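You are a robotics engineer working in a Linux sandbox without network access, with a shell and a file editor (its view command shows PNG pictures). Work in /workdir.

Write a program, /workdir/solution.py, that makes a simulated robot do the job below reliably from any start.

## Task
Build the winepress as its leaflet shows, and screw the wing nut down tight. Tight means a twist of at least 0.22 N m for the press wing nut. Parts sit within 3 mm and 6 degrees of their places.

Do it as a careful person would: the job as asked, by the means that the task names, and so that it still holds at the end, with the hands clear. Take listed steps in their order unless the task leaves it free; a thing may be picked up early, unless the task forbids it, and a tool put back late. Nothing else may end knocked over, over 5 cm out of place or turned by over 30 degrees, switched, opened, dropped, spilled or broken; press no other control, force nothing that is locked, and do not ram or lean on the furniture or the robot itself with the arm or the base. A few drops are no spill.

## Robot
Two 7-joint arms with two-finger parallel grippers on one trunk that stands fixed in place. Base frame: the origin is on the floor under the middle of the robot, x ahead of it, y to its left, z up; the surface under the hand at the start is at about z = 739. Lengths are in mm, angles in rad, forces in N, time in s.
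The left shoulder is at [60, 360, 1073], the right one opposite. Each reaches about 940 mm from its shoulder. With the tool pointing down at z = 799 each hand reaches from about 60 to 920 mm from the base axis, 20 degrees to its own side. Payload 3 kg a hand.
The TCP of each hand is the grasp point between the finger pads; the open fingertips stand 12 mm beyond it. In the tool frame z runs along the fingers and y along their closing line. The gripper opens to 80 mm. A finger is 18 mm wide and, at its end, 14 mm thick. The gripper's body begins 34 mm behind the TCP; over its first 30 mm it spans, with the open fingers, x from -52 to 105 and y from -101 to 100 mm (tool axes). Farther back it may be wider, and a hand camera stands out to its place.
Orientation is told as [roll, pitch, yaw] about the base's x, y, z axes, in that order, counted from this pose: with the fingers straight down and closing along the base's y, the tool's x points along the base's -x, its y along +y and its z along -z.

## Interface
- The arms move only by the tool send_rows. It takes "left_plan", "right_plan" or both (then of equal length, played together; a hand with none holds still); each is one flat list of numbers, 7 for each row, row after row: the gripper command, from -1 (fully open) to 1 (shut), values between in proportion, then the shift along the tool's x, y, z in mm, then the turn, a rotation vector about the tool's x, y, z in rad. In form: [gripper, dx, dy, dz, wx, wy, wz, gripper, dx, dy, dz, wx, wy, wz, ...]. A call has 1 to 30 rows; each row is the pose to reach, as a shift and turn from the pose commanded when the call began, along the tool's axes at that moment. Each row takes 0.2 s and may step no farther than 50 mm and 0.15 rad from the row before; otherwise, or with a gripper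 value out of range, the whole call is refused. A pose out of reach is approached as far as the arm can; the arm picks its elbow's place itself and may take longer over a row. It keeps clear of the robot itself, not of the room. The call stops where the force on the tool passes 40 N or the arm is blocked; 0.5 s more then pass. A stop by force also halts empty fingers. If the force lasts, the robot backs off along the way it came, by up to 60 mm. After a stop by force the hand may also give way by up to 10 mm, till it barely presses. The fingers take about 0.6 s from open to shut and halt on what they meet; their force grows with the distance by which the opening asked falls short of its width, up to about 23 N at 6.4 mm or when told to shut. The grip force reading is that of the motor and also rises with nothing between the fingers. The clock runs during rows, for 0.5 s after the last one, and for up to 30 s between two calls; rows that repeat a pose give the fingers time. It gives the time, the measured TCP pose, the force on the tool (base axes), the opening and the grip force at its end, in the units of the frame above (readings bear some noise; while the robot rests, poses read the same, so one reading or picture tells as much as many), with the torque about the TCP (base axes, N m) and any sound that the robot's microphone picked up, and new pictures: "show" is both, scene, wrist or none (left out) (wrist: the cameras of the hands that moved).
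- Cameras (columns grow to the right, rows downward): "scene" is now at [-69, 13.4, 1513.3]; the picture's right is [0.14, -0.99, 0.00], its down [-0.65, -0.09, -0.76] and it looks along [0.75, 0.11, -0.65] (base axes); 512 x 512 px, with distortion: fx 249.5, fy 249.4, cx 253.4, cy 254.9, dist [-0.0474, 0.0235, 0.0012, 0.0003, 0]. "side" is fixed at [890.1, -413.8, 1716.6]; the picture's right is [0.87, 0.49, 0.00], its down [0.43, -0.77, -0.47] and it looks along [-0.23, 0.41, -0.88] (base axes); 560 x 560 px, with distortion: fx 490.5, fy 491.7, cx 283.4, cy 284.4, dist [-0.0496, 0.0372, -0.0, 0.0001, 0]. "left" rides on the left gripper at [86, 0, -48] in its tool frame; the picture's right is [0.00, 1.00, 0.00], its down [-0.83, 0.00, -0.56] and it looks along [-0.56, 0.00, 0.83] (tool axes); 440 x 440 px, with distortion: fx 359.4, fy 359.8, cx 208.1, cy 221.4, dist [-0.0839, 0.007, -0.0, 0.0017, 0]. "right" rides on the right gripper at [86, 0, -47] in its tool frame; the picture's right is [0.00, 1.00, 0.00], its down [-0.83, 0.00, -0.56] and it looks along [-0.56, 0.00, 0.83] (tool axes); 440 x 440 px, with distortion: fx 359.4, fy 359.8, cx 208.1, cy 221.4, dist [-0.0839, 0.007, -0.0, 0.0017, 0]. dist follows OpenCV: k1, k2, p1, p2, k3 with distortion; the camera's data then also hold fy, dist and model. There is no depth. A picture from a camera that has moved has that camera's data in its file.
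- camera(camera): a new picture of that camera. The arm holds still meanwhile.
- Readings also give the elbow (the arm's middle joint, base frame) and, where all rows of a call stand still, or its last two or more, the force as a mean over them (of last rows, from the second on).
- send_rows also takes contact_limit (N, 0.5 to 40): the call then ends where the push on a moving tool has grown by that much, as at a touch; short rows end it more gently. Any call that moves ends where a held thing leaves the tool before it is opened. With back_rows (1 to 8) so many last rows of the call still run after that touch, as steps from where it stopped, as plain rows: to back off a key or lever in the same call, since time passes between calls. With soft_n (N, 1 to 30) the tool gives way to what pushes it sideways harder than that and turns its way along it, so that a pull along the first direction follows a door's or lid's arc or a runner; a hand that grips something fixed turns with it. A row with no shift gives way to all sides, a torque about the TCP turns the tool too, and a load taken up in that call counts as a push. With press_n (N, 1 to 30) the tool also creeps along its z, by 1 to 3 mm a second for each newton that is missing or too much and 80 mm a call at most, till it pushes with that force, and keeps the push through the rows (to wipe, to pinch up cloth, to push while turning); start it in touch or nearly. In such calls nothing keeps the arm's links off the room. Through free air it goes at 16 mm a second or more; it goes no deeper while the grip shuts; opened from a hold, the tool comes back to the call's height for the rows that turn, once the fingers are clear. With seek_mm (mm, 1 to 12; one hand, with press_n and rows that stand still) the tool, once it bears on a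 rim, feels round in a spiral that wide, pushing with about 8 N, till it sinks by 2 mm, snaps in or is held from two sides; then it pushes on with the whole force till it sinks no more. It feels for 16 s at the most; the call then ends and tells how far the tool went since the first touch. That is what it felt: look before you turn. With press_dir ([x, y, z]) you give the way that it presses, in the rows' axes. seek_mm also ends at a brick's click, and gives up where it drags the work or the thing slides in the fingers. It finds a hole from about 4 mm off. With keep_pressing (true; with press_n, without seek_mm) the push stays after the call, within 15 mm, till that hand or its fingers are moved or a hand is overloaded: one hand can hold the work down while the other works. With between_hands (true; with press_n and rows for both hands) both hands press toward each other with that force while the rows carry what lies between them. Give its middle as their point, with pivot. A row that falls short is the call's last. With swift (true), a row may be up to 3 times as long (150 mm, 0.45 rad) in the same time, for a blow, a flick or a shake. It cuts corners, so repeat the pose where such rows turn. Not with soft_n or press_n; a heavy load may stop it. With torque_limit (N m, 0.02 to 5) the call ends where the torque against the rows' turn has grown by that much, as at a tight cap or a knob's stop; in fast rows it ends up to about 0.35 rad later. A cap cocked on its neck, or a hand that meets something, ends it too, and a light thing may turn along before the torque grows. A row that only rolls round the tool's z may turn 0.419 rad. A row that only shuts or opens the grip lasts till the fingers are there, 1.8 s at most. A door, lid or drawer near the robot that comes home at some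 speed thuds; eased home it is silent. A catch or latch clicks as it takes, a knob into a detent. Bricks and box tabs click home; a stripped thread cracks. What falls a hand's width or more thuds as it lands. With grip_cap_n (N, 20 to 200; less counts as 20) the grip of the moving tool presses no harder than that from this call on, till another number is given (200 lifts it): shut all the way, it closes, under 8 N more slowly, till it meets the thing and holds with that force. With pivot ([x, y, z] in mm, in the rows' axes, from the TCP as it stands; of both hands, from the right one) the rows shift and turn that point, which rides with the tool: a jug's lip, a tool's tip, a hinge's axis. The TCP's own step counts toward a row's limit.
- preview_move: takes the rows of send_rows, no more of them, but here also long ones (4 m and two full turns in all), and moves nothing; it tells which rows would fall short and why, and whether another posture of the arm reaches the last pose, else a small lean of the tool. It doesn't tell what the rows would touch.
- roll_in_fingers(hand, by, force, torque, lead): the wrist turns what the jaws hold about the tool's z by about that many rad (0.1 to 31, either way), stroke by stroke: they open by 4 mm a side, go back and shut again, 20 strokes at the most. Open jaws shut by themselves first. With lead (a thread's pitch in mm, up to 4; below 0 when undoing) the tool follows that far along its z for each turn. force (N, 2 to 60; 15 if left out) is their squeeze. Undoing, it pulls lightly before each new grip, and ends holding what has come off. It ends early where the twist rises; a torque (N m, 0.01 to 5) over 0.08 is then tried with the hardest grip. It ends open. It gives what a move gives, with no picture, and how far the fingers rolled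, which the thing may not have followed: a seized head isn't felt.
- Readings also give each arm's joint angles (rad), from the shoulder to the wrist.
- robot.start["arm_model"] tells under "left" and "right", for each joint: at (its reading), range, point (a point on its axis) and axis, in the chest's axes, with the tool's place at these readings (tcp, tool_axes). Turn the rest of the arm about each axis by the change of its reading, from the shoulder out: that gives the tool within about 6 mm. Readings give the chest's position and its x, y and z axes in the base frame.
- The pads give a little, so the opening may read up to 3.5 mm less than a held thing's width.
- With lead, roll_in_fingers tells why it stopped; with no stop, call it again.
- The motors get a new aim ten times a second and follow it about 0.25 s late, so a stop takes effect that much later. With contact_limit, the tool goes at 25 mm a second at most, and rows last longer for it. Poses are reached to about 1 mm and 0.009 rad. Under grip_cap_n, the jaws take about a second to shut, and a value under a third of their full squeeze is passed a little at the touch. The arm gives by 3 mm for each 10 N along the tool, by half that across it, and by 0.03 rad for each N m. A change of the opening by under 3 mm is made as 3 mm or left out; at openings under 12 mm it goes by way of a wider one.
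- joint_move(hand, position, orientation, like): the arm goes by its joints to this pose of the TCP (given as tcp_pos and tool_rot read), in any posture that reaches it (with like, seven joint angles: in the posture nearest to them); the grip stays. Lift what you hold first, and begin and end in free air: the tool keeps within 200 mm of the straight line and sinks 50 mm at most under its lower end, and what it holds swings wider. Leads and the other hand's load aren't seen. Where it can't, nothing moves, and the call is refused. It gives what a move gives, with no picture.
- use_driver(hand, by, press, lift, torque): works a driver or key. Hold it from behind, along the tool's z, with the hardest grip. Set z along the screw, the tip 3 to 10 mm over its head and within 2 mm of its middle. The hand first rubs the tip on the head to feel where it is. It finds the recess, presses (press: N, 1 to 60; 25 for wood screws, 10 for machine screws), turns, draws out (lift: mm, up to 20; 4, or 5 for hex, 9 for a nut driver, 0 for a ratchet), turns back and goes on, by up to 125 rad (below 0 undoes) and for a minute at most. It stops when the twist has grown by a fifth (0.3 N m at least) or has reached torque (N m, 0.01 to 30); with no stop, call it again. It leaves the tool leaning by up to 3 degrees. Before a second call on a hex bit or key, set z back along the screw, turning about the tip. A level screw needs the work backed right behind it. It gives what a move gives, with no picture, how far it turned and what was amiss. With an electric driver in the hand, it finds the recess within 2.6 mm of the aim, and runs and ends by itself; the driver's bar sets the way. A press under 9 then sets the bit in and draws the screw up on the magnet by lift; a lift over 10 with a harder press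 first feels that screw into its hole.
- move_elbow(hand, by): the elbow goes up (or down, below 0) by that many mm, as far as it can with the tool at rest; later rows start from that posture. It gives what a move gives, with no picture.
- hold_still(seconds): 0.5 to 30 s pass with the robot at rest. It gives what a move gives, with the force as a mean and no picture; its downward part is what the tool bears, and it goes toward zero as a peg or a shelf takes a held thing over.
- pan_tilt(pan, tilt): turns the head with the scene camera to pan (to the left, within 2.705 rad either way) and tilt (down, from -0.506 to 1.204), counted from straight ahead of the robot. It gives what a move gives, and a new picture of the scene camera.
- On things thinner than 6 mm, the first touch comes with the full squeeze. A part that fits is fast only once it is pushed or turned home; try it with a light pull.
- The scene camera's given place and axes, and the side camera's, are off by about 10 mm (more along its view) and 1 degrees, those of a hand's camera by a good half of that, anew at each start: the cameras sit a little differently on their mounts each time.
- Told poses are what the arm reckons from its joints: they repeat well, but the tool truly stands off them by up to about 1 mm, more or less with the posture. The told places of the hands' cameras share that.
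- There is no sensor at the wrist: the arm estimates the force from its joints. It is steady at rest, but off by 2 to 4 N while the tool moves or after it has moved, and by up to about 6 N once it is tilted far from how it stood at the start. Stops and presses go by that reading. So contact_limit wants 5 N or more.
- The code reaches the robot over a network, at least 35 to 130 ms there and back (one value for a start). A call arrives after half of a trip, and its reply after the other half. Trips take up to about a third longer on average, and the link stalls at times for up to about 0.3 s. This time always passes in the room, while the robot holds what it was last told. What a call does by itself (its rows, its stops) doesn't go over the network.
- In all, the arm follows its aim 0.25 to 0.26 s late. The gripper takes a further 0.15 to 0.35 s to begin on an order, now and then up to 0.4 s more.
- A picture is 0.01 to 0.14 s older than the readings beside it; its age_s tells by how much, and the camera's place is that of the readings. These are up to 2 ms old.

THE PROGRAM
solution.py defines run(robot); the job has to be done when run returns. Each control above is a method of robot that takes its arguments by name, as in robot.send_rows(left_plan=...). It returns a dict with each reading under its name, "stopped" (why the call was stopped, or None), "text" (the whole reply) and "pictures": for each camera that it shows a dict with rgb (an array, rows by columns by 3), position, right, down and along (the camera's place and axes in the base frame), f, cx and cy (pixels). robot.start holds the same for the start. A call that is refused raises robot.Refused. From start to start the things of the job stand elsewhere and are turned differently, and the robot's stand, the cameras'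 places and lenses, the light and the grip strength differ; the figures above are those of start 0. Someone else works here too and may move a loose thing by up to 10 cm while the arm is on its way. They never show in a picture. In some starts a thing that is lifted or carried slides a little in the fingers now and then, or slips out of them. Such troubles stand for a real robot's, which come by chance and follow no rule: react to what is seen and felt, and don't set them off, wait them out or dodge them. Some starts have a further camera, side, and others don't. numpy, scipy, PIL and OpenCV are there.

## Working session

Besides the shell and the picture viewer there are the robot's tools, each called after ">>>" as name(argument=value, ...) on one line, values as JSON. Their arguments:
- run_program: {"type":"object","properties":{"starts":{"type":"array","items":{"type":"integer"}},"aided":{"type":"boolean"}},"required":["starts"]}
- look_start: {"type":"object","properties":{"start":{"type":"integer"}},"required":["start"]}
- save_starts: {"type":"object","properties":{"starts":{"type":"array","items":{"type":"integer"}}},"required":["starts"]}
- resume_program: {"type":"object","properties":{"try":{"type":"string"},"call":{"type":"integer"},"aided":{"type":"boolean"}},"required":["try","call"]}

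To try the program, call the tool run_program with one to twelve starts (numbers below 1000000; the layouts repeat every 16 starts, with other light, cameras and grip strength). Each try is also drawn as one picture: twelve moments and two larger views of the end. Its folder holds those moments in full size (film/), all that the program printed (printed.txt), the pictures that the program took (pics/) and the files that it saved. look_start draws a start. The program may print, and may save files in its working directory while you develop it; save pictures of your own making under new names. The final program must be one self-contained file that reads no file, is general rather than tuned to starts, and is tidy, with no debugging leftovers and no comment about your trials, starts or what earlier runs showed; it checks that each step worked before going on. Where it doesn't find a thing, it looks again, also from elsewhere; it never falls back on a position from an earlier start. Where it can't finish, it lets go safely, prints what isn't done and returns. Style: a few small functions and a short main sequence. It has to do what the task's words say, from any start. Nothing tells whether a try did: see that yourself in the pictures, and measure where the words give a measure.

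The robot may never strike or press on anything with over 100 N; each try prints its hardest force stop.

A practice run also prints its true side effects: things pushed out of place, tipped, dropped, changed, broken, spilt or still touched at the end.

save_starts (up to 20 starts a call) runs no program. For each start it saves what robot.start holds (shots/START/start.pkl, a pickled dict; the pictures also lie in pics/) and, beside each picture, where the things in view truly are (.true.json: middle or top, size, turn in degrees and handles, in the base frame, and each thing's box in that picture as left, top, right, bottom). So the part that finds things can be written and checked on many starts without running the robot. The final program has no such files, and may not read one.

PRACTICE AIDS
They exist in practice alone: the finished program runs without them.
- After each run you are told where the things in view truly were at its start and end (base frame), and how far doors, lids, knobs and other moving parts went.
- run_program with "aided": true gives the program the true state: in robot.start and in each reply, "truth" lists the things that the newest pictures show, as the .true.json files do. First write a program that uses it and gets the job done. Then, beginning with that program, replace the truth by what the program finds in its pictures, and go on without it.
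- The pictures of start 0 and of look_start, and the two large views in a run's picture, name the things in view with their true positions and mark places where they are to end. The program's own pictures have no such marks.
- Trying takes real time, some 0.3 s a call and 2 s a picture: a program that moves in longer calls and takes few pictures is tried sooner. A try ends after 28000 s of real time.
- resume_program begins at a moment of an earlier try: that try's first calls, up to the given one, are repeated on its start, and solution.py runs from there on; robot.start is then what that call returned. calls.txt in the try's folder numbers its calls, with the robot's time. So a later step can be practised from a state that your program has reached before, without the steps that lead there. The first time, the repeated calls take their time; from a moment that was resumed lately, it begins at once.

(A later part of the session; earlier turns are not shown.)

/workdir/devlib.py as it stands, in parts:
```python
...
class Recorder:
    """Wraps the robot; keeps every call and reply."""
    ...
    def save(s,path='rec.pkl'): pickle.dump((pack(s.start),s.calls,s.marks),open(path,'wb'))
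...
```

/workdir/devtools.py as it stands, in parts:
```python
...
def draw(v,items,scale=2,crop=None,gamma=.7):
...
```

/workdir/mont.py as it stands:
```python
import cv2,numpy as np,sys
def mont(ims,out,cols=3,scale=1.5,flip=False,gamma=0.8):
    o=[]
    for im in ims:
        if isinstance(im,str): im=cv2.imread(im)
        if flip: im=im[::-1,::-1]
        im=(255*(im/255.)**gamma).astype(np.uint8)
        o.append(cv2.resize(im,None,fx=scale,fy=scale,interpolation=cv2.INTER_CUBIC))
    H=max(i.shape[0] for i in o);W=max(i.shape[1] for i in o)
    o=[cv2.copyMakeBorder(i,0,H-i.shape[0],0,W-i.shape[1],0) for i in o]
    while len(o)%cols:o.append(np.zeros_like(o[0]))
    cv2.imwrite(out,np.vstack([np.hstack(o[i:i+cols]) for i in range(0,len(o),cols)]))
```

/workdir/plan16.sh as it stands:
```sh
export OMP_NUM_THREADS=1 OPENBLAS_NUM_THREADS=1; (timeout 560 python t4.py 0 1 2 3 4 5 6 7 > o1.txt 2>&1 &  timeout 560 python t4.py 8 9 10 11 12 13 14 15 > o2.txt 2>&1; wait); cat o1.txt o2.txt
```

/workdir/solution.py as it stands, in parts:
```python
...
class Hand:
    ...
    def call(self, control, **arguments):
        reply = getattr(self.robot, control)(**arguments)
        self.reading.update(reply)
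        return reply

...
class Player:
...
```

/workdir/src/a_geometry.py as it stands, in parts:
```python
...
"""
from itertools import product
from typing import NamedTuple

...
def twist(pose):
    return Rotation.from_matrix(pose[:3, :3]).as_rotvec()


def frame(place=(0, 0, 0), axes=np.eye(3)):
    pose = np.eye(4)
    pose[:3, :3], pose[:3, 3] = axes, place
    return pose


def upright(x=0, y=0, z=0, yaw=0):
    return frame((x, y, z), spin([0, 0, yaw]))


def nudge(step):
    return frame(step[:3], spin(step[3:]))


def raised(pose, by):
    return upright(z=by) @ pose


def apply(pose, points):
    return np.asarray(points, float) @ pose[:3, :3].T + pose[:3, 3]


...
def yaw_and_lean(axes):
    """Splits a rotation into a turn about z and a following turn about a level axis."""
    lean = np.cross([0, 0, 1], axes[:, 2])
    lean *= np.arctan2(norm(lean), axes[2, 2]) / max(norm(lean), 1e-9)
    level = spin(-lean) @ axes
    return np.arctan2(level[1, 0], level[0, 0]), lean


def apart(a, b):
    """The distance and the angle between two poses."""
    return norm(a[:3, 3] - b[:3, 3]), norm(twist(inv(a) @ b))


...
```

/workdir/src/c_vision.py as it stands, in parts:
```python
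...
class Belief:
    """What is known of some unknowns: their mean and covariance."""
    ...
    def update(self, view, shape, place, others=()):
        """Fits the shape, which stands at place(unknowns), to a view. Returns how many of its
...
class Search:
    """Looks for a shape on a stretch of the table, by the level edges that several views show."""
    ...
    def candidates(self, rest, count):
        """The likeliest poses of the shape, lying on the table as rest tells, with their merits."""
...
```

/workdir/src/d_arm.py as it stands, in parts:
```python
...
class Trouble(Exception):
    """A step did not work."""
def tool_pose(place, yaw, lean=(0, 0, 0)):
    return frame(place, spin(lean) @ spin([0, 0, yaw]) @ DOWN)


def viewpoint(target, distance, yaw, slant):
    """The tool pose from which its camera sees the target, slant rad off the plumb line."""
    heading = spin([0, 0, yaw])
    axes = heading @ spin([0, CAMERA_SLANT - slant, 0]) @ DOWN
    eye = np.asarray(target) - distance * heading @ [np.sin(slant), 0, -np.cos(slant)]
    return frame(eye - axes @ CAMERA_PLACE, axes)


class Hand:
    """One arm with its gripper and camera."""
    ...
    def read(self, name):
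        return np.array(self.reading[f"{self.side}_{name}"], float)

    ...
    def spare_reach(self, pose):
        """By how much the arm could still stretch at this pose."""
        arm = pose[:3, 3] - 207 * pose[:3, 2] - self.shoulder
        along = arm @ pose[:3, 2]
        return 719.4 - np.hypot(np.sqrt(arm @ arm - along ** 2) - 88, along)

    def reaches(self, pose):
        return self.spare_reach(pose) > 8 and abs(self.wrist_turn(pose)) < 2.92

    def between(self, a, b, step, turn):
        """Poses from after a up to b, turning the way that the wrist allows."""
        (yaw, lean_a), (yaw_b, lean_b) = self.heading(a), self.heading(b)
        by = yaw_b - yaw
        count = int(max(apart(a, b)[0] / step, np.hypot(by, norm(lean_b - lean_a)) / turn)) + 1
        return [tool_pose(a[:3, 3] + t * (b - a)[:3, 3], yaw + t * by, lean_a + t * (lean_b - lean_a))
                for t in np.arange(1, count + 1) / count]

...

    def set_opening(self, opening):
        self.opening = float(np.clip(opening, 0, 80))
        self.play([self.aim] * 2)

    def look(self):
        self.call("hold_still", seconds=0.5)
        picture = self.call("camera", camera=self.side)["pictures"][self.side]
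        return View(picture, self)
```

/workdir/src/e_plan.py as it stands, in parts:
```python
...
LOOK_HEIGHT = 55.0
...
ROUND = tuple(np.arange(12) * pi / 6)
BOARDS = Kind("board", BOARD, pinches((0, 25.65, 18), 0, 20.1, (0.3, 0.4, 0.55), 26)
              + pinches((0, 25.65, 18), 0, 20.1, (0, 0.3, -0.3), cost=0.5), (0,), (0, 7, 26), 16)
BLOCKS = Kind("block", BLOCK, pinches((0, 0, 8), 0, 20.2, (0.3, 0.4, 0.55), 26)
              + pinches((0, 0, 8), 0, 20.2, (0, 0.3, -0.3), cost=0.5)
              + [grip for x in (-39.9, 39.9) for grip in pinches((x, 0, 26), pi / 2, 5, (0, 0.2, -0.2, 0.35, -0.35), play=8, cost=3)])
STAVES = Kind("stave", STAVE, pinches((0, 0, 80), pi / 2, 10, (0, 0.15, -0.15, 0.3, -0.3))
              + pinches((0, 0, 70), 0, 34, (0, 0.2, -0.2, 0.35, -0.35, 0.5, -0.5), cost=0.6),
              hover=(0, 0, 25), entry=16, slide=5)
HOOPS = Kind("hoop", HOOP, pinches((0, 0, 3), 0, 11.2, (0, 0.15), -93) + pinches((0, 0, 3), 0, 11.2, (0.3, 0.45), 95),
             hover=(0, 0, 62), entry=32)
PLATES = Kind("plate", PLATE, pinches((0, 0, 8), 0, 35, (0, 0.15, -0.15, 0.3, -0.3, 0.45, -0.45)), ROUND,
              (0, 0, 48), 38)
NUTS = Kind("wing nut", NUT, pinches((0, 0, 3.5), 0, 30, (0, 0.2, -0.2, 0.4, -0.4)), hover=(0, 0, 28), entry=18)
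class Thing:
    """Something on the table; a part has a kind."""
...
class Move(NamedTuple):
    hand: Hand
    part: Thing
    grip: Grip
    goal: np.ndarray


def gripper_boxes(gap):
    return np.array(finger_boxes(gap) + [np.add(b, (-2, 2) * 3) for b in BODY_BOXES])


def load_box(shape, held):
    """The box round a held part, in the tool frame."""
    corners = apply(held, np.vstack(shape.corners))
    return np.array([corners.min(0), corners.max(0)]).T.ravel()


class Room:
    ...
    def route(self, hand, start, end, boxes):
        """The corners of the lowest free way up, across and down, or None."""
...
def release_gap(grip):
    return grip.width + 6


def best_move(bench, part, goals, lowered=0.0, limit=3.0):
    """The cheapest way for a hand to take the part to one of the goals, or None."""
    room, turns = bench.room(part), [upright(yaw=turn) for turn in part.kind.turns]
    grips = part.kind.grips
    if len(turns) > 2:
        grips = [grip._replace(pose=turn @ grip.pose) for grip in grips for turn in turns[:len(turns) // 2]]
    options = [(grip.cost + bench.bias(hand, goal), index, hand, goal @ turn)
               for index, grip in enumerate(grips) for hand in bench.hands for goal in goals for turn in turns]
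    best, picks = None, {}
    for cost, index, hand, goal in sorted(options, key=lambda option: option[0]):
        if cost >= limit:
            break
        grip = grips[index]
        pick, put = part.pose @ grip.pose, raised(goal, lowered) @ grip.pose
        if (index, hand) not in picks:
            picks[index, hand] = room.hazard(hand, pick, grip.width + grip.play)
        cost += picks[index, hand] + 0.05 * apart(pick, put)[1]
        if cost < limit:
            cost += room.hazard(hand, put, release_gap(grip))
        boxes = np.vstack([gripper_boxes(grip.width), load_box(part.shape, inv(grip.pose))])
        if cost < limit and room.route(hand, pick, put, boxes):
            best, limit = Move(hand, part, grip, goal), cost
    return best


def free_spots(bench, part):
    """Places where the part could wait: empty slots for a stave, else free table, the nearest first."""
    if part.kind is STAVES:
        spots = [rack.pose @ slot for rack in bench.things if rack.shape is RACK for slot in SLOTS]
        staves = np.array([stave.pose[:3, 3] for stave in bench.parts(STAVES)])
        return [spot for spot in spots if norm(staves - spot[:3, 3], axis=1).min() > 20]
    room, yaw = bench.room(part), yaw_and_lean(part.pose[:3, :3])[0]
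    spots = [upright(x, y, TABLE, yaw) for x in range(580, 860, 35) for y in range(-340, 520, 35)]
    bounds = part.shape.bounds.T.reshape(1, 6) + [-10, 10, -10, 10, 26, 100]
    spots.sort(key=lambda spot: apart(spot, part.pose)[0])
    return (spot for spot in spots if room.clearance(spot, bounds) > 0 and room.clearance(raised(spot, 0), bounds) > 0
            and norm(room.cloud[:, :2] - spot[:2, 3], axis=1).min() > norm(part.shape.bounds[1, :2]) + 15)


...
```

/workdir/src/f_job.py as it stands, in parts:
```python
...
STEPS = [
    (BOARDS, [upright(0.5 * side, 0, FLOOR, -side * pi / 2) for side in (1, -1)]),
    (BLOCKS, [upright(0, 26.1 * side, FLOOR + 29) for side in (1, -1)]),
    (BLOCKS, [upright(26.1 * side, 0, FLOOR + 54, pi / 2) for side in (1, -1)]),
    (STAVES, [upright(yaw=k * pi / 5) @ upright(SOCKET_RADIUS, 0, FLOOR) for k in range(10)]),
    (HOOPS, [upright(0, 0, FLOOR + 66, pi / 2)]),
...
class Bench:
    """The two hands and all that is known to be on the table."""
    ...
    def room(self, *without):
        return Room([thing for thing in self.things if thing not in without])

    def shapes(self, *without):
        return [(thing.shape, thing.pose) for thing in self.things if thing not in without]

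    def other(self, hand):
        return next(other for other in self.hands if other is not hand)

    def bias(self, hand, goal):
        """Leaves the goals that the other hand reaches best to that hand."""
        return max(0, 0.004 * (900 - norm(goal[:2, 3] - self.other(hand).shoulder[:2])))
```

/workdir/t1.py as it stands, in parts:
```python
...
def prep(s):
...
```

```bash
cd /workdir; python - <<'E'
def sub(f,a,b):
    s=open(f).read(); assert a in s,(f,a); open(f,'w').write(s.replace(a,b,1))
p='src/e_plan.py'
sub(p,'(0, 0.15, -0.15, 0.3, -0.3, 0.45, -0.45)), ROUND','(0, 0.15, -0.15, 0.3, -0.3, 0.45, -0.45, 0.6, 0.75)), ROUND')
sub(p,'''    goal: np.ndarray
''','''    goal: np.ndarray
    cost: float
''')
sub(p,'Move(hand, part, grip, goal), cost','Move(hand, part, grip, goal, cost), cost')
sub(p,'from typing' if 0 else 'def best_move(bench, part, goals, lowered=0.0, limit=3.0):','def best_move(bench, part, goals, limit):')
sub(p,'raised(goal, lowered) @ grip.pose','raised(goal, part.kind.slide) @ grip.pose')
s=open(p).read(); a=s.index('    room, yaw = bench.room(part), yaw_and_lean')
s=s[:a]+'''    cloud, yaw = bench.room(part).cloud[:, :2], yaw_and_lean(part.pose[:3, :3])[0]
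    spots = [upright(x, y, TABLE, yaw) for x in range(580, 860, 35) for y in range(-340, 520, 35)]
    spots.sort(key=lambda spot: apart(spot, part.pose)[0])
    return (spot for spot in spots if norm(cloud - spot[:2, 3], axis=1).min() > norm(part.shape.bounds[1, :2]) + 15)


def detours(bench, part, seats):
    """Yields moves to spots from which the part can be taken to a seat, with the cost of both moves."""
    here = part.pose
    for spot in islice(free_spots(bench, part), 40):
        move = best_move(bench, part, [spot], limit=8.0)
        part.pose = spot
        onward = move and best_move(bench, part, seats, limit=3.5)
        part.pose = here
        if onward:
            yield move._replace(cost=move.cost + 2 * onward.cost + 0.004 * apart(spot, here)[0])


def plan(bench, parts, seats):
    """The next move: a part straight to a seat, the farthest part first, or else a detour."""
    parts = sorted(parts, key=lambda part: -min(norm(part.pose[:2, 3] - h.shoulder[:2]) for h in bench.hands))
    for part in parts:
        move = best_move(bench, part, seats, limit=3.5)
        if move:
            return move
    moves = [move for part in parts for move in islice(detours(bench, part, seats), 8)]
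    if not moves:
        raise Trouble(f"no way was found to take the {parts[0].kind.name} to its place")
    return min(moves, key=lambda move: move.cost)


'''
open(p,'w').write(s)
sub('src/a_geometry.py','import product','import islice, product')
sub('src/f_job.py','''        """Leaves the goals that the other hand reaches best to that hand."""
        return max(0, 0.004 * (900 - norm(goal[:2, 3] - self.other(hand).shoulder[:2])))''','''        """A cost that leaves each goal to the hand that is nearer to it."""
        own, others = (norm(goal[:2, 3] - h.shoulder[:2]) for h in (hand, self.other(hand)))
        return max(0, 0.9 + 0.004 * (own - others))''')
sub('src/d_arm.py','''    def set_opening(self''','''    def settle(self, target):
        """Moves a short way, slowly, and corrects what the arm's friction leaves of it."""
        self.move(target, step=10, turn=0.06)
        for _ in range(4):
            distance, angle = apart(self.pose, target)
            if distance < 0.4 and angle < 0.004:
                break
            error = inv(self.pose) @ target
            self.play([target @ nudge(0.6 * np.r_[error[:3, 3], twist(error)])] * 2)
            self.aim = target

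    def lower(self, target, force=8.0):
        """Goes gently to the target; tells whether it met something on the way."""
        poses = self.between(self.aim, target, 4, 0.03)
        return self.play(poses + [target], contact_limit=force) is not None

    def set_opening(self''')
E
cat >> src/f_job.py <<'E'
    def travel(self, hand, end, load=None):
        """Takes the hand, with the part that it holds, over everything to the end."""
        boxes = gripper_boxes(hand.gap)
        if load:
            boxes = np.vstack([boxes, load_box(load.shape, inv(hand.aim) @ load.pose)])
        corners = self.room(load).route(hand, hand.aim, end, boxes)
        if not corners:
            raise Trouble(f"the {hand.side} hand finds no free way")
        hand.move(corners[0], step=25)
        hand.move(corners[1])
        hand.move(end, step=25)

    def park(self, hand):
        rest = tool_pose((430, 470 * hand.sign, 1060), 0)
        if apart(hand.aim, rest)[0] > 20:
            self.travel(hand, rest)


# ------------------------------------------------------------------------------------ finding things

WORK_AREA = (510, 1060, -520, 620)
SURVEY = {"left": [(750, 430), (750, 150)], "right": [(720, -300), (720, -80)]}
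ON_TABLE = [2, 2, 0.7, 0.003, 0.003, 0.04]


class Lost(Trouble):
    """A part is not where it was thought to be."""

    def __init__(self, part):
        super().__init__(f"the {part.kind.name} is not where it was")
        self.part = part


def rough_press(view):
    """The press as one picture of an uncalibrated camera shows it."""
    pose, _ = Search(PRESS, [view], (540, 900, -120, 320)).candidates(np.eye(4), 1)[0]
    pose, score = fit(PRESS, pose, [view], [4, 4, 6, 0.01, 0.01, 0.03])
    turns = [pose @ upright(yaw=k * pi / 5) for k in range(10)]
    pose = max(turns, key=lambda turn: fit(SPOUT, turn, [view], [0.2] * 3 + [0.001] * 3)[1])
    return upright(*pose[:2, 3], TABLE, yaw_and_lean(pose[:3, :3])[0]), score


def calibrate(hand):
    """Finds the press, and from several views of it how the hand's camera truly sits."""
    for y in (100, 0, 200):
        hand.move(viewpoint((720, y, FLOOR + TABLE), 380, -0.35 * hand.sign, 0.55))
        press, score = rough_press(hand.look())
        if score > 0.5:
            break
    else:
        raise Trouble("the press was not found")
    middle = apply(press, (0, 0, FLOOR + 15))
    bearing = np.arctan2(*(middle - hand.shoulder)[1::-1])
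    belief = Belief([5, 5, 7, 0.012, 0.012, 0.012, 7, 7, 0.7, 0.001, 0.001, 0.03])
    for turn, distance, slant in ((0, 330, 0.45), (1.25, 250, 0.85), (0, 260, 0.6), (-1.25, 250, 0.85), (0, 250, 0.95)):
        pose = viewpoint(middle, distance, bearing + turn, slant)
        if hand.reaches(pose):
            hand.move(pose)
            view = hand.look()
            belief.cov[6:9, 6:9] += 0.1 * np.eye(3)
            belief.update(view, PRESS, lambda x: view.told @ inv(view.told @ nudge(x[:6])) @ press @ nudge(x[6:]))
    hand.mount = nudge(belief.mean[:6])
    return press @ nudge(belief.mean[6:])


def find(bench, shape, views, area=WORK_AREA, spread=ON_TABLE, without=None):
    """The poses at which the views show this shape on the table, the clearest first."""
    known, found = bench.shapes(without), []
    for pose, merit in Search(shape, views, area, known).candidates(np.eye(4), 7):
        if shape is LEAFLET and pose[0, 0] < 0:
            pose = pose @ upright(yaw=pi)
        pose, score = fit(shape, pose, views, spread, known)
        if merit > 0.35 and score > 0.4:
            found.append((merit * merit * score, pose))
    poses = []
    for _, pose in sorted(found, key=lambda entry: -entry[0]):
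        if not any(shape.holds(apply(inv(other) @ pose, shape.cloud), -1.5).any() for other in poses):
            poses.append(pose)
    return poses


def survey(bench):
    """Calibrates both hands and finds everything on the table."""
    views, presses = [], []
    for hand in bench.hands:
        for x, y in SURVEY[hand.side]:
            hand.move(viewpoint((x, y, TABLE), 470, 0, 0.3))
            views.append(hand.look())
        hand.table_tint = np.median(views[-2].tint, axis=(0, 1))
        presses.append(calibrate(hand))
        hand.move(tool_pose((430, 470 * hand.sign, 1060), 0))
    bench.press = Thing(PRESS, presses[0])
    bench.things.append(bench.press)
    for pose in find(bench, FULL_RACK, views)[:2]:
        bench.things += [Thing(RACK, pose)] + [Thing(STAVE, pose @ slot, STAVES) for slot in SLOTS]
    for pose in find(bench, LEAFLET, views, (780, *WORK_AREA[1:]), [2, 25, 0.5, 0.002, 0.03, 0.02])[:1]:
        bench.things.append(Thing(LEAFLET, pose))
    for kind, count in ((HOOPS, 1), (BOARDS, 2), (BLOCKS, 4), (PLATES, 1), (NUTS, 1)):
        bench.things += [Thing(kind.shape, pose, kind) for pose in find(bench, kind.shape, views)[:count]]


# ------------------------------------------------------------------------------------ handling parts

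IN_HAND = [2, 1.2, 2, 0.01, 0.05, 0.012]
PRESS_DRIFT = [1.5, 1.5, 0.7, 0.002, 0.002, 0.005]


def holds(hand, grip):
    return -3.6 < hand.gap - grip.width < 2


def take(bench, move):
    """Looks at the part from close by and grips it."""
    hand, part, grip = move.hand, move.part, move.grip
    bench.park(bench.other(hand))
    hand.set_opening(grip.width + grip.play)
    bench.travel(hand, raised(part.pose @ grip.pose, LOOK_HEIGHT))
    pose, score = fit(part.shape, part.pose, [hand.look()], ON_TABLE, bench.shapes(part))
    if score < 0.5:
        raise Lost(part)
    part.pose = pose
    target = pose @ grip.pose
    hand.settle(raised(target, 28))
    if hand.lower(raised(target, 2)):
        hand.move(raised(hand.aim, LOOK_HEIGHT), step=15)
        raise Lost(part)
    hand.settle(target)
    hand.set_opening(0)
    if not holds(hand, grip):
        let_go(hand, grip)
        raise Lost(part)


def let_go(hand, grip):
    hand.set_opening(release_gap(grip))
    hand.move(raised(hand.aim, 20), step=8)
    hand.move(raised(hand.aim, LOOK_HEIGHT - 20), step=20)


def seen_shift(bench, view, part):
    """How the press, and all with it, stands off its known pose for this hand's present posture."""
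    pose, _ = fit(PRESS, bench.press.pose, [view], PRESS_DRIFT, bench.shapes(bench.press))
    return pose @ inv(bench.press.pose)


def line_up(bench, move, held, hover):
    """Brings the held part to the hover; returns its pose in the hand and the goal as last seen."""
    hand, part = move.hand, move.part
    for _ in range(3):
        view = hand.look()
        if not holds(hand, move.grip):
            raise Lost(part)
        part.pose = view.tool @ held
        goal = seen_shift(bench, view, part) @ move.goal
        part.pose, score = fit(part.shape, part.pose, [view], IN_HAND, bench.shapes(part), view.tool)
        held = inv(view.tool) @ part.pose
        distance, angle = apart(part.pose, goal @ hover)
        if distance < 2 and angle < 0.03:
            break
        hand.move(goal @ hover @ inv(held), step=10, turn=0.06)
    return held, goal


def put(bench, move):
    """Carries the part to its goal, sets it in and lets go."""
    hand, part, kind = move.hand, move.part, move.part.kind
    seated = move.goal[2, 3] > TABLE + 20 or kind is STAVES
    hover, held = upright(*kind.hover) if seated else upright(z=15), inv(move.grip.pose)
    hand.move(raised(hand.aim, 20), step=7)
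    part.pose = hand.aim @ held
    bench.travel(hand, move.goal @ hover @ inv(held), part)
    held, goal = line_up(bench, move, held, hover)
    hand.settle(raised(goal, (kind.entry if seated else 3) + 2.5) @ inv(held))
    hand.lower(raised(goal, kind.slide or -1.0) @ inv(held))
    left = (inv(goal) @ hand.pose @ held)[2, 3] - kind.slide
    let_go(hand, move.grip)
    part.pose = move.goal
    return left


def inspect(bench, hand, part):
    """Measures where a part stands after it was let go."""
    view = hand.look()
    shift = seen_shift(bench, view, part)
    pose, score = fit(part.shape, shift @ part.pose, [view], [1.5, 1.5, 2, 0.02, 0.02, 0.02], bench.shapes(part))
    part.pose = inv(shift) @ pose


def sits(part, seat):
    offsets = [apart(part.pose @ frame(part.shape.bounds.mean(0)), seat @ upright(yaw=turn) @ frame(part.shape.bounds.mean(0)))
               for turn in part.kind.turns]
    return any(distance < 2.3 and angle < 0.08 for distance, angle in offsets)


def fill(bench, kind, seats):
    """Does one step of the leaflet."""
    every_seat = [bench.press.pose @ seat for sort, places in STEPS if sort is kind for seat in places]
    seats = [bench.press.pose @ seat for seat in seats]
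    for _ in range(2 * len(seats) + 3):
        empty = [seat for seat in seats if not any(sits(part, seat) for part in bench.parts(kind))]
        if not empty:
            return
        loose = [part for part in bench.parts(kind) if not any(sits(part, seat) for seat in every_seat)]
        move = plan(bench, loose, empty)
        take(bench, move)
        put(bench, move)
        inspect(bench, move.hand, move.part)
    raise Trouble(f"not every {kind.name} is in its place")


def run(robot):
    bench = Bench(robot)
    survey(bench)
    for kind, seats in STEPS:
        fill(bench, kind, seats)


E
cat > dev_tail.py <<'E'
# ---- dev only
import traceback, sys, os
LOG=[]; REC=None; LAST={}
def show(T):
    y,l=yaw_and_lean(T[:3,:3]); return f'[{T[0,3]:.1f} {T[1,3]:.1f} {T[2,3]:.1f} y{np.degrees(y):.1f} l{np.degrees(l[0]):.1f},{np.degrees(l[1]):.1f}]'
def vec(v,n=1): return '('+' '.join(f'{x:.{n}f}' for x in v)+')'
def ncalls(): return REC.i if hasattr(type(REC),'Refused') else len(REC.calls)+globals().get('BASE',0)
def log(*a): LOG.append(f'{ncalls():4d} '+' '.join(map(str,a)))
NAMES={id(v):k for k,v in list(globals().items()) if isinstance(v,Shape)}
FITS=[]
_fit=fit
def fit(shape,pose,views,spread,others=(),axes=None):
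    T,sc=_fit(shape,pose,views,spread,others,axes)
    if len(views)==1 and shape is not SPOUT:
        A=(axes if axes is not None else np.eye(4))[:3,:3]
        log('   fit',NAMES.get(id(shape)),f'{sc:.2f}',vec(A.T@(T-pose)[:3,3]),vec(np.degrees(A.T@twist(T@inv(pose)))),'tool' if axes is not None else show(T))
        if KEEP: FITS.append((ncalls(),views[0],shape,T,list(others)))
    return T,sc
KEEP=False
_play=Hand.play
def play(s,poses,**o):
    r=_play(s,poses,**o)
    if r or o: log('   play',s.side,o,r,'err',vec((s.pose-poses[-1])[:3,3]),'F',vec(s.read('force')),'z',round(s.pose[2,3],1))
    return r
Hand.play=play
_settle=Hand.settle
def settle(s,t):
    n=ncalls(); _settle(s,t)
    if apart(s.pose,t)[0]>.5: log('   settle',ncalls()-n,vec((s.pose-t)[:3,3]),vec(twist(s.pose@inv(t)),3))
Hand.settle=settle
def wrapf(name,before=None,after=None):
    f=globals()[name]
    def g(*a,**k):
        if before: before(*a,**k)
        r=f(*a,**k)
        if after: after(r,*a,**k)
        return r
    globals()[name]=g
def snap(b):
    K={id(v):k for k,v in globals().items() if isinstance(v,Kind)}
    return dict(things=[(NAMES[id(t.shape)],K.get(id(t.kind)),{k:v for k,v in t.__dict__.items() if k not in('shape','kind')}) for t in b.things],hands=[{k:(dict(v) if k=='reading' else v) for k,v in h.__dict__.items() if k!='robot'} for h in b.hands])
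def restore(b,s):
    b.things=[]
    for sh,k,d in s['things']:
        t=Thing(globals()[sh],None,globals().get(k)); t.__dict__.update(d); b.things.append(t)
    b.press=b.things[0]
    for h,d in zip(b.hands,s['hands']): h.__dict__.update(d)
def mark(b,*a):
    if not hasattr(type(REC),'Refused'):
        s=snap(b)
        for h in s['hands']: h['reading'].pop('pictures',None)
        REC.marks.append((ncalls(),s))
def b_take(b,m): log('MOVE',m.part.kind.name,m.hand.side,f'w{m.grip.width} tilt {np.arcsin(m.grip.pose[2,0]):.2f} cost {m.cost:.2f}',show(m.part.pose),'->',show(m.goal))
wrapf('plan',mark)
wrapf('take',b_take,lambda r,b,m:log('   gap',m.hand.gap,'force',m.hand.read('grip_force')))
wrapf('put',None,lambda r,b,m:log('   put',r))
def a_inspect(r,b,h,p):
    tr=[t for t in h.reading.get('truth',[]) or [] if norm(np.array(t['centre'])-apply(p.pose,p.shape.bounds.mean(0)))<15]
    log('   stands',show(inv(b.press.pose)@p.pose),*[(t['centre'],t['yaw'],t['tilt'],t['foot_top_z']) for t in tr])
wrapf('inspect',None,a_inspect)
wrapf('calibrate',None,lambda r,h:log('calib',h.side,vec(h.mount[:3,3]),show(r)))
_survey=survey
def survey(b):
    LAST['bench']=b
    if RESUME: restore(b,RESUME); return
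    _survey(b); log('things',len(b.things),*[NAMES[id(t.shape)]+vec(t.pose[:2,3],0) for t in b.things if t.kind is not STAVES])
RESUME=None; BASE=0
_run=run
def run(robot):
    global REC
    REC=robot if isinstance(robot,Player) else Recorder(robot)
    try: _run(REC)
    except Diverged as e: log('DIVERGED',e)
    except Exception: log(traceback.format_exc()); print(traceback.format_exc()[-300:])
    finally:
        if REC is not robot: REC.save(); open('log.txt','w').write('\n'.join(LOG)+'\n')
E
cat > mk.py <<'E'
"""mk.py final | dev [run_dir call] [extra.py]"""
import sys,glob,pickle
a=sys.argv[1:]
s=''.join(open(f).read() for f in sorted(glob.glob('src/*.py'))).rstrip()+'\n'
if a[0]=='dev':
    s+=open('devlib.py').read()+open('dev_tail.py').read()
    if len(a)>2:
        s+=f"BASE={a[2]}\nRESUME=[m for n,m in pickle.load(open('/workdir/{a[1]}/rec.pkl','rb'))[2] if n=={a[2]}][0]\n"
    if a[-1].endswith('.py'): s+=open(a[-1]).read()
open('solution.py','w').write(s); compile(s,'solution.py','exec')
E
python mk.py dev; sh plan16.sh | sed 's/20\/0.30//g; s/10\/-*0.[01][05]//g'
```

```text
0 boR boR blR blR blR blR5/0.00 RELAY[ 685. -235.] blL20/0.55 stL34/0.35@108 stR10/0.30@-72 stL@144 stR@-108 stL@180 stL@72 stL@0 stL@36 stL@-144 stL@-36 hoL11/0.00 plL35/0.30 3
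1 boR boR RELAY[ 580. -200.] boL20/0.40 blR blR blR blR5/0.00 RELAY[ 790. -200.] blR20/0.40 stR34/0.35@-72 stR34/0.50@-144 stR@-108 stL@108 stL10/0.30@72 stL@144 stL@180 stL@0 stL@36 stL@-36 hoL11/0.00 plL35/0.30 4
2 boR boL blR blR blR blR5/0.00 RELAY[ 825. -235.] blR20/0.40 stR10/0.30@-72 stR@-108 stL@108 stL@72 stL10/0.30@144 stL@180 stL@0 stL@36 stL@-144 FAIL no way was found to take the stave to its place 4
3 boR boR blR blR blR20/0.00 RELAY[ 790. -270.] blR blR5/-0.20 RELAY[ 825. -235.] blR20/0.40 stL10/0.30@108 stR10/0.30@-72 stL@72 stR@-108 stL@144 stL@36 stL@180 stL@0 stL@-144 stL@-36 hoL11/0.00 plL35/0.60 6
4 boR boR blR blR blR blR20/0.00 RELAY[ 790. -235.] blR20/0.40 stR@-72 stL10/0.30@108 stL@72 stL@180 stL@144 stL@0 stL@36 stL@-144 stL@-36 stL@-108 hoL11/0.00 plL35/0.75 RELAY[825. 395.] plL35/0.00 6
5 boL boR RELAY[ 580. -200.] boR blR blR blR5/0.00 RELAY[ 650. -165.] blR blL stR34/0.35@-72 stR10/0.30@-144 stL@108 stR@-108 stL@144 stL@72 stL@180 stL@0 stL@36 stL@-36 hoL11/0.00 plL35/0.45 5
6 boL boR blR blR blR blR5/-0.35 RELAY[ 825. -235.] blR20/0.40 stR34/0.35@-72 stR10/0.30@-144 stL10/0.30@180 stL@108 stL@72 stL@144 stL@36 stL@0 stL@-36 stL@-108 hoL11/0.00 plL35/0.45 4
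7 boR boL blR blR blR blR5/0.00 RELAY[ 790. -235.] blR20/0.40 stR34/0.35@-72 stL34/0.20@144 stR10/0.30@-144 stL@108 stL10/0.30@72 stL@180 stL@0 stL@36 stL@-36 stL@-108 hoL11/0.00 plL35/0.60 3
8 boR boL blR blR5/0.00 RELAY[ 615. -235.] blR blL blR5/0.00 RELAY[ 825. -235.] blR20/0.40 stR34/0.35@-72 stR@-108 stL34/0.35@108 stL@144 stL@72 stL@180 stL@0 stL@36 stL@-144 stL@-36 hoL11/0.00 plL35/0.45 6
9 boR boL blR blR blR blR5/0.00 RELAY[ 650. -200.] blL20/0.55 stR10/0.30@-72 stR@-108 stL@108 stL10/0.30@72 stL@144 stL@180 stL@0 stL@36 stL@-144 stL@-36 hoL11/0.00 plL35/0.60 4
10 boR boR blR blR blR20/0.00 RELAY[ 790. -270.] blR blR5/-0.20 RELAY[ 790. -235.] blR20/0.40 stL34/0.20@144 stR10/0.30@-72 stR@-108 stL@108 stL10/0.30@72 stL@180 stL@0 stL@36 stL@-144 stL@-36 hoL11/0.00 plL35/0.60 6
11 boR boR blR blR blR blR5/0.00 RELAY[ 825. -235.] blR20/0.40 stR34/0.35@-72 stR10/0.30@-144 stR@-108 stL@108 stL@144 stL@72 stL@180 stL@0 stL@36 stL@-36 hoL11/0.00 plL35/0.60 3
12 boR boR blR blR blR blR5/-0.35 RELAY[ 790. -235.] blR20/0.40 stL@108 stR@-72 stL@72 stL10/0.30@144 stL@180 stL@36 stL@0 stL@-144 stL@-36 stL@-108 hoL11/0.00 plL35/0.30 5
13 boR boR blR blR blR blR5/0.00 RELAY[ 825. -200.] blR20/0.40 stR34/0.35@-72 stR@-108 stL@108 stL10/0.30@72 stL@144 stL@180 stL@0 stL@36 stL@-144 stL@-36 hoL11/0.00 plL35/0.60 3
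14 boR boR RELAY[ 615. -235.] boL blR blR20/0.55 blR blR5/0.00 RELAY[ 790. -235.] blR20/0.40 stL10/0.30@108 stL@72 stL@144 stL@180 stL@0 stL@36 stL@-144 stL@-36 stL@-108 stL@-72 hoL11/0.00 plL35/0.60 4
15 boR boR RELAY[ 580. -235.] boL blR blR blR blR20/0.00 RELAY[ 720. -235.] blR20/0.40 stR@-72 stL@108 stL10/0.30@72 stL@144 stL@180 stL@0 stL@36 stL@-144 stL@-36 stL@-108 hoL11/0.00 plL35/0.45 4
```

```bash
cd /workdir; python mk.py dev; wc -l solution.py src/*.py
```

```text
 1130 solution.py
  155 src/a_geometry.py
   81 src/b_models.py
  220 src/c_vision.py
  129 src/d_arm.py
  180 src/e_plan.py
  257 src/f_job.py
 2152 total
```

>>> run_program(starts=[0], aided=true)

```text
start 0: the program ran to its end; ended at 95 s after 56 calls; force stops 0; side effects: none; picture: runs/008_start0/film.png
truly, at the start (base frame, mm): press stave middle [698.0, 258.0, 798.0], turned 0.0 degrees; press stave middle [748.0, 258.0, 798.0], turned 0.0 degrees; press stave middle [798.0, 257.0, 798.0], turned 0.0 degrees; press stave middle [848.0, 257.0, 798.0], turned 0.0 degrees; press stave middle [898.0, 256.0, 798.0], turned 0.0 degrees; press stave middle [615.0, -104.0, 798.0], turned 4.0 degrees; press stave middle [665.0, -100.0, 798.0], turned 4.0 degrees; press stave middle [715.0, -97.0, 798.0], turned 4.0 degrees; press stave middle [765.0, -94.0, 798.0], turned 4.0 degrees; press stave middle [815.0, -91.0, 798.0], turned 4.0 degrees; press hoop middle [721.0, 433.0, 747.0], turned -22.0 degrees; half moon board middle [560.0, -244.0, 756.0], turned -89.0 degrees; half moon board middle [661.0, -220.0, 756.0], turned -77.0 degrees; notched press block middle [771.0, -175.0, 754.0], turned 3.0 degrees; notched press block middle [806.0, -223.0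, 754.0], turned 8.0 degrees; notched press block middle [807.0, -278.0, 754.0], turned -12.0 degrees
truly, at the end (base frame, mm): press stave middle [698.0, 258.0, 798.0], turned 0.0 degrees; press stave middle [748.0, 258.0, 798.0], turned 0.0 degrees; press stave middle [798.0, 257.0, 798.0], turned 0.0 degrees; press stave middle [848.0, 257.0, 798.0], turned 0.0 degrees; press stave middle [898.0, 256.0, 798.0], turned 0.0 degrees; press stave middle [615.0, -104.0, 798.0], turned 4.0 degrees; press stave middle [665.0, -100.0, 798.0], turned 4.0 degrees; press stave middle [715.0, -97.0, 798.0], turned 4.0 degrees; press stave middle [765.0, -94.0, 798.0], turned 4.0 degrees; press stave middle [815.0, -91.0, 798.0], turned 4.0 degrees; press hoop middle [721.0, 433.0, 747.0], turned -22.0 degrees; half moon board middle [560.0, -244.0, 756.0], turned -89.0 degrees; half moon board middle [686.0, -249.0, 756.0], turned -73.0 degrees; notched press block middle [771.0, -175.0, 754.0], turned 3.0 degrees; notched press block middle [806.0, -223.0, 754.0], turned 8.0 degrees; notched press block middle [807.0, -278.0, 754.0], turned -12.0 degrees
ill(bench, kind, seats)
    ~~~~^^^^^^^^^^^^^^^^^^^^
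  File "solution.py", line 1010, in fill
    take(bench, move)
    ~~~~^^^^^^^^^^^^^
  File "solution.py", line 1089, in g
    r=f(*a,**k)
  File "solution.py", line 925, in take
    raise Lost(part)
<run_path>.Lost: the board is not where it was
```

```bash
cd /workdir; grep -v '^ \{2,4\}[Fa-z~^]' runs/008_start0/log.txt | head -30; tail -8 runs/008_start0/calls.txt; cat runs/008_start0/printed.txt | tail -3
```

```text
   9    fit PRESS 0.85 (-3.2 0.6 5.1) (-0.4 0.1 1.1) [716.8 102.6 744.1 y-179.7 l-0.4,0.1]
  24 calib left (-2.7 0.3 5.9) [719.7 101.0 738.3 y0.1 l0.0,-0.0]
  34    fit PRESS 0.84 (-8.0 -4.0 14.2) (0.3 -0.4 0.4) [716.0 104.0 753.2 y-179.6 l0.3,-0.4]
  49 calib right (-2.1 -1.1 13.1) [720.4 101.4 738.7 y-0.1 l0.1,-0.0]
  50 things 23 PRESS(720 101) RACK(716 -96) RACK(799 258) LEAFLET(882 -83) HOOP(720 433) BOARD(532 -243) BOARD(634 -225) BLOCK(772 -174) BLOCK(864 -326) BLOCK(808 -277) BLOCK(807 -222) PLATE(912 398) NUT(640 -332)
  50 MOVE board right w20.1 tilt 0.30 cost 1.88 [633.5 -225.0 737.9 y-77.2 l-0.0,0.0] -> [720.2 101.0 797.3 y-89.9 l0.0,-0.0]
  56    fit BOARD 0.16 (3.3 0.1 0.0) (-0.0 0.0 3.9) [636.8 -224.9 738.0 y-73.3 l-0.0,0.0]
  56 Traceback (most recent call last):
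         ~~~~^^^^^
<run_path>.Lost: the board is not where it was

49 61.9 s camera
50 65.9 s send_rows
51 87.4 s send_rows
52 88.4 s send_rows
53 91.2 s send_rows
54 94.0 s send_rows
55 95.0 s hold_still
56 95.1 s camera
    raise Lost(part)
<run_path>.Lost: the board is not where it was
```

```bash
cd /workdir; python - <<'E'
def sub(f,a,b):
    s=open(f).read(); assert a in s,(f,a); open(f,'w').write(s.replace(a,b,1))
j='src/f_job.py'
sub(j,'''def survey(bench):''','''def look_at(bench, spot, turn, distance=400):
    """A picture of a spot on the table by the nearer hand, from a direction turned off its own."""
    hand = min(bench.hands, key=lambda hand: norm(hand.shoulder[:2] - spot[:2]))
    bearing = np.arctan2(*(spot[:2] - hand.shoulder[:2])[::-1])
    poses = (viewpoint((*spot[:2], TABLE), distance, bearing + turn, slant) for slant in np.arange(0.3, 1.0, 0.1))
    pose = next((pose for pose in poses if hand.spare_reach(pose) > 25), None)
    if pose is None:
        return []
    bench.park(bench.other(hand))
    hand.set_opening(80)
    bench.travel(hand, pose)
    return [hand.look()]


def relocate(bench, part):
    """Finds a part that is no longer where it was: round that place first, then all over the table."""
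    last = part.pose[:2, 3]
    near = [(last, 0.4), (last, -0.4)]
    wide = [(np.array(spot), 0) for spot in product((640, 840), (-330, -90, 150, 420))]
    views = []
    for looks in (near, wide):
        views += [view for spot, turn in looks for view in look_at(bench, spot, turn)]
        poses = find(bench, part.shape, views, without=part)
        if poses:
            part.pose = poses[0]
            return
    raise Trouble(f"the {part.kind.name} was not found again")


def survey(bench):''')
sub(j,'''        take(bench, move)
        put(bench, move)
        inspect(bench, move.hand, move.part)
''','''        try:
            take(bench, move)
            put(bench, move)
            inspect(bench, move.hand, move.part)
        except Lost as lost:
            relocate(bench, lost.part)
''')
sub('dev_tail.py',"wrapf('calibrate'","wrapf('relocate',None,lambda r,b,p:log('relocated',show(p.pose)))\nwrapf('calibrate'")
sub('dev_tail.py',"except Exception: log(traceback.format_exc()); print(traceback.format_exc()[-300:])","except Exception as e: m='EXC '+repr(e)+' at '+' '.join(f'{f.name}:{f.lineno}' for f in traceback.extract_tb(e.__traceback__) if f.name!='g'); log(m); print(m)")
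E
python mk.py dev
```

```text
(no output)
```

>>> run_program(starts=[0], aided=true)

```text
start 0: the program ran to its end; ended at 169 s after 115 calls; force stops 0; side effects: gp moon is still touched; picture: runs/009_start0/film.png
truly, at the start (base frame, mm): press stave middle [698.0, 258.0, 798.0], turned 0.0 degrees; press stave middle [748.0, 258.0, 798.0], turned 0.0 degrees; press stave middle [798.0, 257.0, 798.0], turned 0.0 degrees; press stave middle [848.0, 257.0, 798.0], turned 0.0 degrees; press stave middle [898.0, 256.0, 798.0], turned 0.0 degrees; press stave middle [615.0, -104.0, 798.0], turned 4.0 degrees; press stave middle [665.0, -100.0, 798.0], turned 4.0 degrees; press stave middle [715.0, -97.0, 798.0], turned 4.0 degrees; press stave middle [765.0, -94.0, 798.0], turned 4.0 degrees; press stave middle [815.0, -91.0, 798.0], turned 4.0 degrees; press hoop middle [721.0, 433.0, 747.0], turned -22.0 degrees; half moon board middle [560.0, -244.0, 756.0], turned -89.0 degrees; half moon board middle [661.0, -220.0, 756.0], turned -77.0 degrees; notched press block middle [771.0, -175.0, 754.0], turned 3.0 degrees; notched press block middle [806.0, -223.0, 754.0], turned 8.0 degrees; notched press block middle [807.0, -278.0, 754.0], turned -12.0 degrees
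truly, at the end (base frame, mm): press stave middle [698.0, 258.0, 798.0], turned 0.0 degrees; press stave middle [748.0, 258.0, 798.0], turned 0.0 degrees; press stave middle [798.0, 257.0, 798.0], turned 0.0 degrees; press stave middle [848.0, 257.0, 798.0], turned 0.0 degrees; press stave middle [898.0, 256.0, 798.0], turned 0.0 degrees; press stave middle [615.0, -104.0, 798.0], turned 4.0 degrees; press stave middle [665.0, -100.0, 798.0], turned 4.0 degrees; press stave middle [715.0, -97.0, 798.0], turned 4.0 degrees; press stave middle [765.0, -94.0, 798.0], turned 4.0 degrees; press stave middle [815.0, -91.0, 798.0], turned 4.0 degrees; press hoop middle [721.0, 433.0, 747.0], turned -22.0 degrees; half moon board middle [755.0, 100.0, 846.0], turned -90.0 degrees; half moon board middle [749.0, 100.0, 812.0], turned -90.0 degrees; notched press block middle [771.0, -175.0, 754.0], turned 3.0 degrees; notched press block middle [806.0, -223.0, 754.0], turned 8.0 degrees; notched press block middle [807.0, -278.0, 754.0], turned -12.0 degrees
EXC Trouble('the right arm stopped on its way: it fell short') at run:1159 run:1052 fill:1041 put:1007 settle:1114 settle:562 move:558
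```

```bash
cd /workdir; tail -n +6 runs/009_start0/log.txt; cat > rp.py <<'E'
"""rp.py run call [call...]: replays a run offline and draws the fits made at these calls"""
import sys,os,pickle
os.environ['OMP_NUM_THREADS']='1'
from devtools import *
run_dir='runs/'+sys.argv[1]; want=[int(a) for a in sys.argv[2:] if a.isdigit()]
st,calls,marks=pickle.load(open(run_dir+'/rec.pkl','rb'))
src=open(run_dir+'/solution.py').read(); G={'__name__':'x'}; exec(src,G); base=G['BASE']
n,m=([(n,m) for n,m in marks if n<=min(want)] or [(base,G['RESUME'])])[-1]
G['RESUME']=m; G['KEEP']=True; P=Player(run_dir+'/rec.pkl',n-base); P.calls=P.calls[:max(want)-base]
G['Player']=Player; G['Diverged']=Diverged
_V=G['View'].__init__
def init(s,p,h): _V(s,p,h); s.rgb=p['rgb']
G['View'].__init__=init
G['run'](P); apply=G['apply']
ims=[]
for c in want:
    F=[f for f in G['FITS'] if f[0]+base==c]
    if F: ims.append(draw(F[0][1],[] if 'raw' in sys.argv else [(f[2],f[3]) for f in F],2))
mont(ims,'v/a.png',min(len(ims),3 if len(ims)>4 else 2),.9 if len(ims)<3 else .6,gamma=1)
E

```

```text
  50 MOVE board right w20.1 tilt 0.30 cost 1.88 [633.0 -224.7 738.0 y-77.3 l-0.0,0.0] -> [720.1 101.0 797.4 y-89.9 l0.0,-0.0]
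  56    fit BOARD 0.90 (0.0 -1.2 -2.0) (0.1 0.1 0.2) [633.0 -225.9 736.0 y-77.1 l0.1,0.2]
  62    play right {'contact_limit': 8.0} None err (0.1 -0.1 0.3) F (0.2 0.2 -2.5) z 769.8
  66    gap 19.6 force 22.5
  72    fit PRESS 0.84 (1.3 -0.4 -1.2) (0.0 0.0 -0.1) [721.0 100.7 737.2 y-0.0 l0.1,0.0]
  72    fit BOARD 0.71 (0.4 0.8 -0.6) (0.0 -0.1 0.4) tool
  75    fit PRESS 0.85 (1.3 -0.0 -1.1) (0.0 0.0 -0.2) [721.0 101.0 737.4 y-0.1 l0.1,0.0]
  75    fit BOARD 0.76 (0.4 0.0 0.0) (-0.0 0.0 -0.0) tool
  80    settle 5 (0.1 -0.1 -0.5) (-0.002 -0.001 -0.002)
  81    play right {'contact_limit': 8.0} None err (-0.1 0.1 -0.4) F (2.0 1.6 -1.7) z 825.9
  84    put -1.4492572948885325
  86    fit PRESS 0.88 (1.3 -0.3 -0.8) (0.0 -0.0 -0.2) [720.9 100.7 737.6 y-0.1 l0.1,-0.0]
  86    fit BOARD 0.91 (-0.3 0.3 -4.2) (0.0 0.4 -0.1) [721.1 101.0 792.4 y-90.2 l0.1,0.4]
  86    stands [0.2 0.3 54.8 y-90.1 l0.0,0.4] ([750.0, 101.0, 812.0], -90.0, 0, [795.0, 829.0])
  86 MOVE board right w20.1 tilt 0.30 cost 1.87 [531.7 -242.8 738.1 y-89.0 l0.0,0.0] -> [720.1 101.0 797.4 y-89.9 l0.0,-0.0]
  92    fit BOARD 0.90 (-0.9 -1.3 -1.7) (0.1 0.1 0.0) [530.8 -244.1 736.4 y-89.0 l0.1,0.1]
  95    play right {'contact_limit': 8.0} None err (0.2 0.1 -0.5) F (2.0 1.0 -2.1) z 769.4
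 100    settle 5 (-0.4 -0.4 0.3) (-0.004 -0.007 0.001)
 101    gap 19.6 force 22.9
 107    fit PRESS 0.85 (1.2 -0.1 -1.2) (0.1 0.0 -0.2) [720.9 101.0 737.3 y-0.1 l0.1,0.0]
 107    fit BOARD 0.78 (0.9 0.5 -0.7) (0.1 0.5 0.3) tool
 110    fit PRESS 0.88 (1.3 -0.3 -1.0) (0.1 0.0 -0.2) [721.0 100.8 737.4 y-0.1 l0.1,0.0]
 110    fit BOARD 0.78 (-0.1 -0.0 -0.4) (0.2 0.1 0.1) tool
 113    fit PRESS 0.87 (1.3 -0.4 -1.0) (0.1 0.0 -0.1) [720.9 100.7 737.4 y-0.0 l0.1,0.0]
 113    fit BOARD 0.81 (-0.1 -0.1 -0.1) (0.0 0.1 -0.2) tool
 115    play right {} it fell short err (4.4 -0.5 11.7) F (7.0 1.9 14.5) z 857.3
 115 EXC Trouble('the right arm stopped on its way: it fell short') at run:1159 run:1052 fill:1041 put:1007 settle:1114 settle:562 move:558
```

```bash
cd /workdir; cat > t6.py <<'E'
from t1 import *
from scipy.optimize import least_squares
res=[]
for s in range(20,26):
    H,V=prep(s)
    for side,vs in(('left',V[2:7]),('right',V[9:14])):
        h=H[side]; P=upright(*h.press[:2,3],TABLE,yaw_and_lean(h.press[:3,:3])[0]); M=h.mount
        b=Belief([5,5,7,.012,.012,.012, 3,3,5,.001,.001,.03,.02])
        c=frame((0,0,72))
        for v in vs:
            place=lambda x:v.pose@inv(v.pose@nudge(x[:6]))@P@nudge(x[6:12])@c@np.diag([1+x[12]]*3+[1])@inv(c)
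            b.cov[6:9,6:9]+=np.eye(3)*.1**2
            b.update(v,PRESS,place)
        sd=np.sqrt(np.diag(b.cov)); print(s,side,b.mean[:3].round(1),(P@nudge(b.mean[6:12]))[:3,3].round(1),'scale',round(100*b.mean[12],2),sd[[2,8,12]]); res.append([b.mean[8],100*b.mean[12]])
print(np.mean(res,0),np.std(res,0))
E
python t6.py; python rp.py 009_start0 75 86
```

```text
20 left [ 0.5 -0.6 -2.5] [720.3 100.4 738.1] scale 1.16 [0.719 0.378 0.003]
20 right [-0.7 -0.7 -1.9] [720.5  98.3 738.5] scale 0.94 [0.775 0.391 0.003]
21 left [ 0.8 -0.6 -2.1] [720.4 100.3 737.6] scale 0.92 [0.886 0.416 0.004]
21 right [-0.2 -0.4 -2.5] [721.5  97.5 738.5] scale 1.15 [0.627 0.364 0.003]
22 left [ 0.2 -0.2 -1.2] [720.  100.4 738.1] scale 0.6 [0.691 0.382 0.003]
22 right [-0.2 -0.1 -1.1] [719.3 101.9 739.5] scale 0.47 [0.703 0.383 0.003]
23 left [ 0.  -0.7 -2.9] [720.8  99.7 737.4] scale 1.43 [0.686 0.369 0.003]
23 right [-0.3 -0.8 -2.5] [721.3 100.5 738.1] scale 1.16 [0.724 0.376 0.003]
24 left [ 0.6 -0.6 -1.4] [719.9  98.9 737.6] scale 0.78 [0.718 0.387 0.003]
24 right [-0.3 -0.5 -1.8] [721.2  99.9 738.5] scale 0.8 [0.778 0.383 0.003]
25 left [-0.5 -0.7 -2.9] [719.3  97.7 737.9] scale 1.28 [0.735 0.382 0.003]
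25 right [-0.6 -0.3 -0.8] [719.  101.2 738.4] scale 0.49 [0.838 0.413 0.004]
[-0.798  0.931] [0.54 0.3 ]
```

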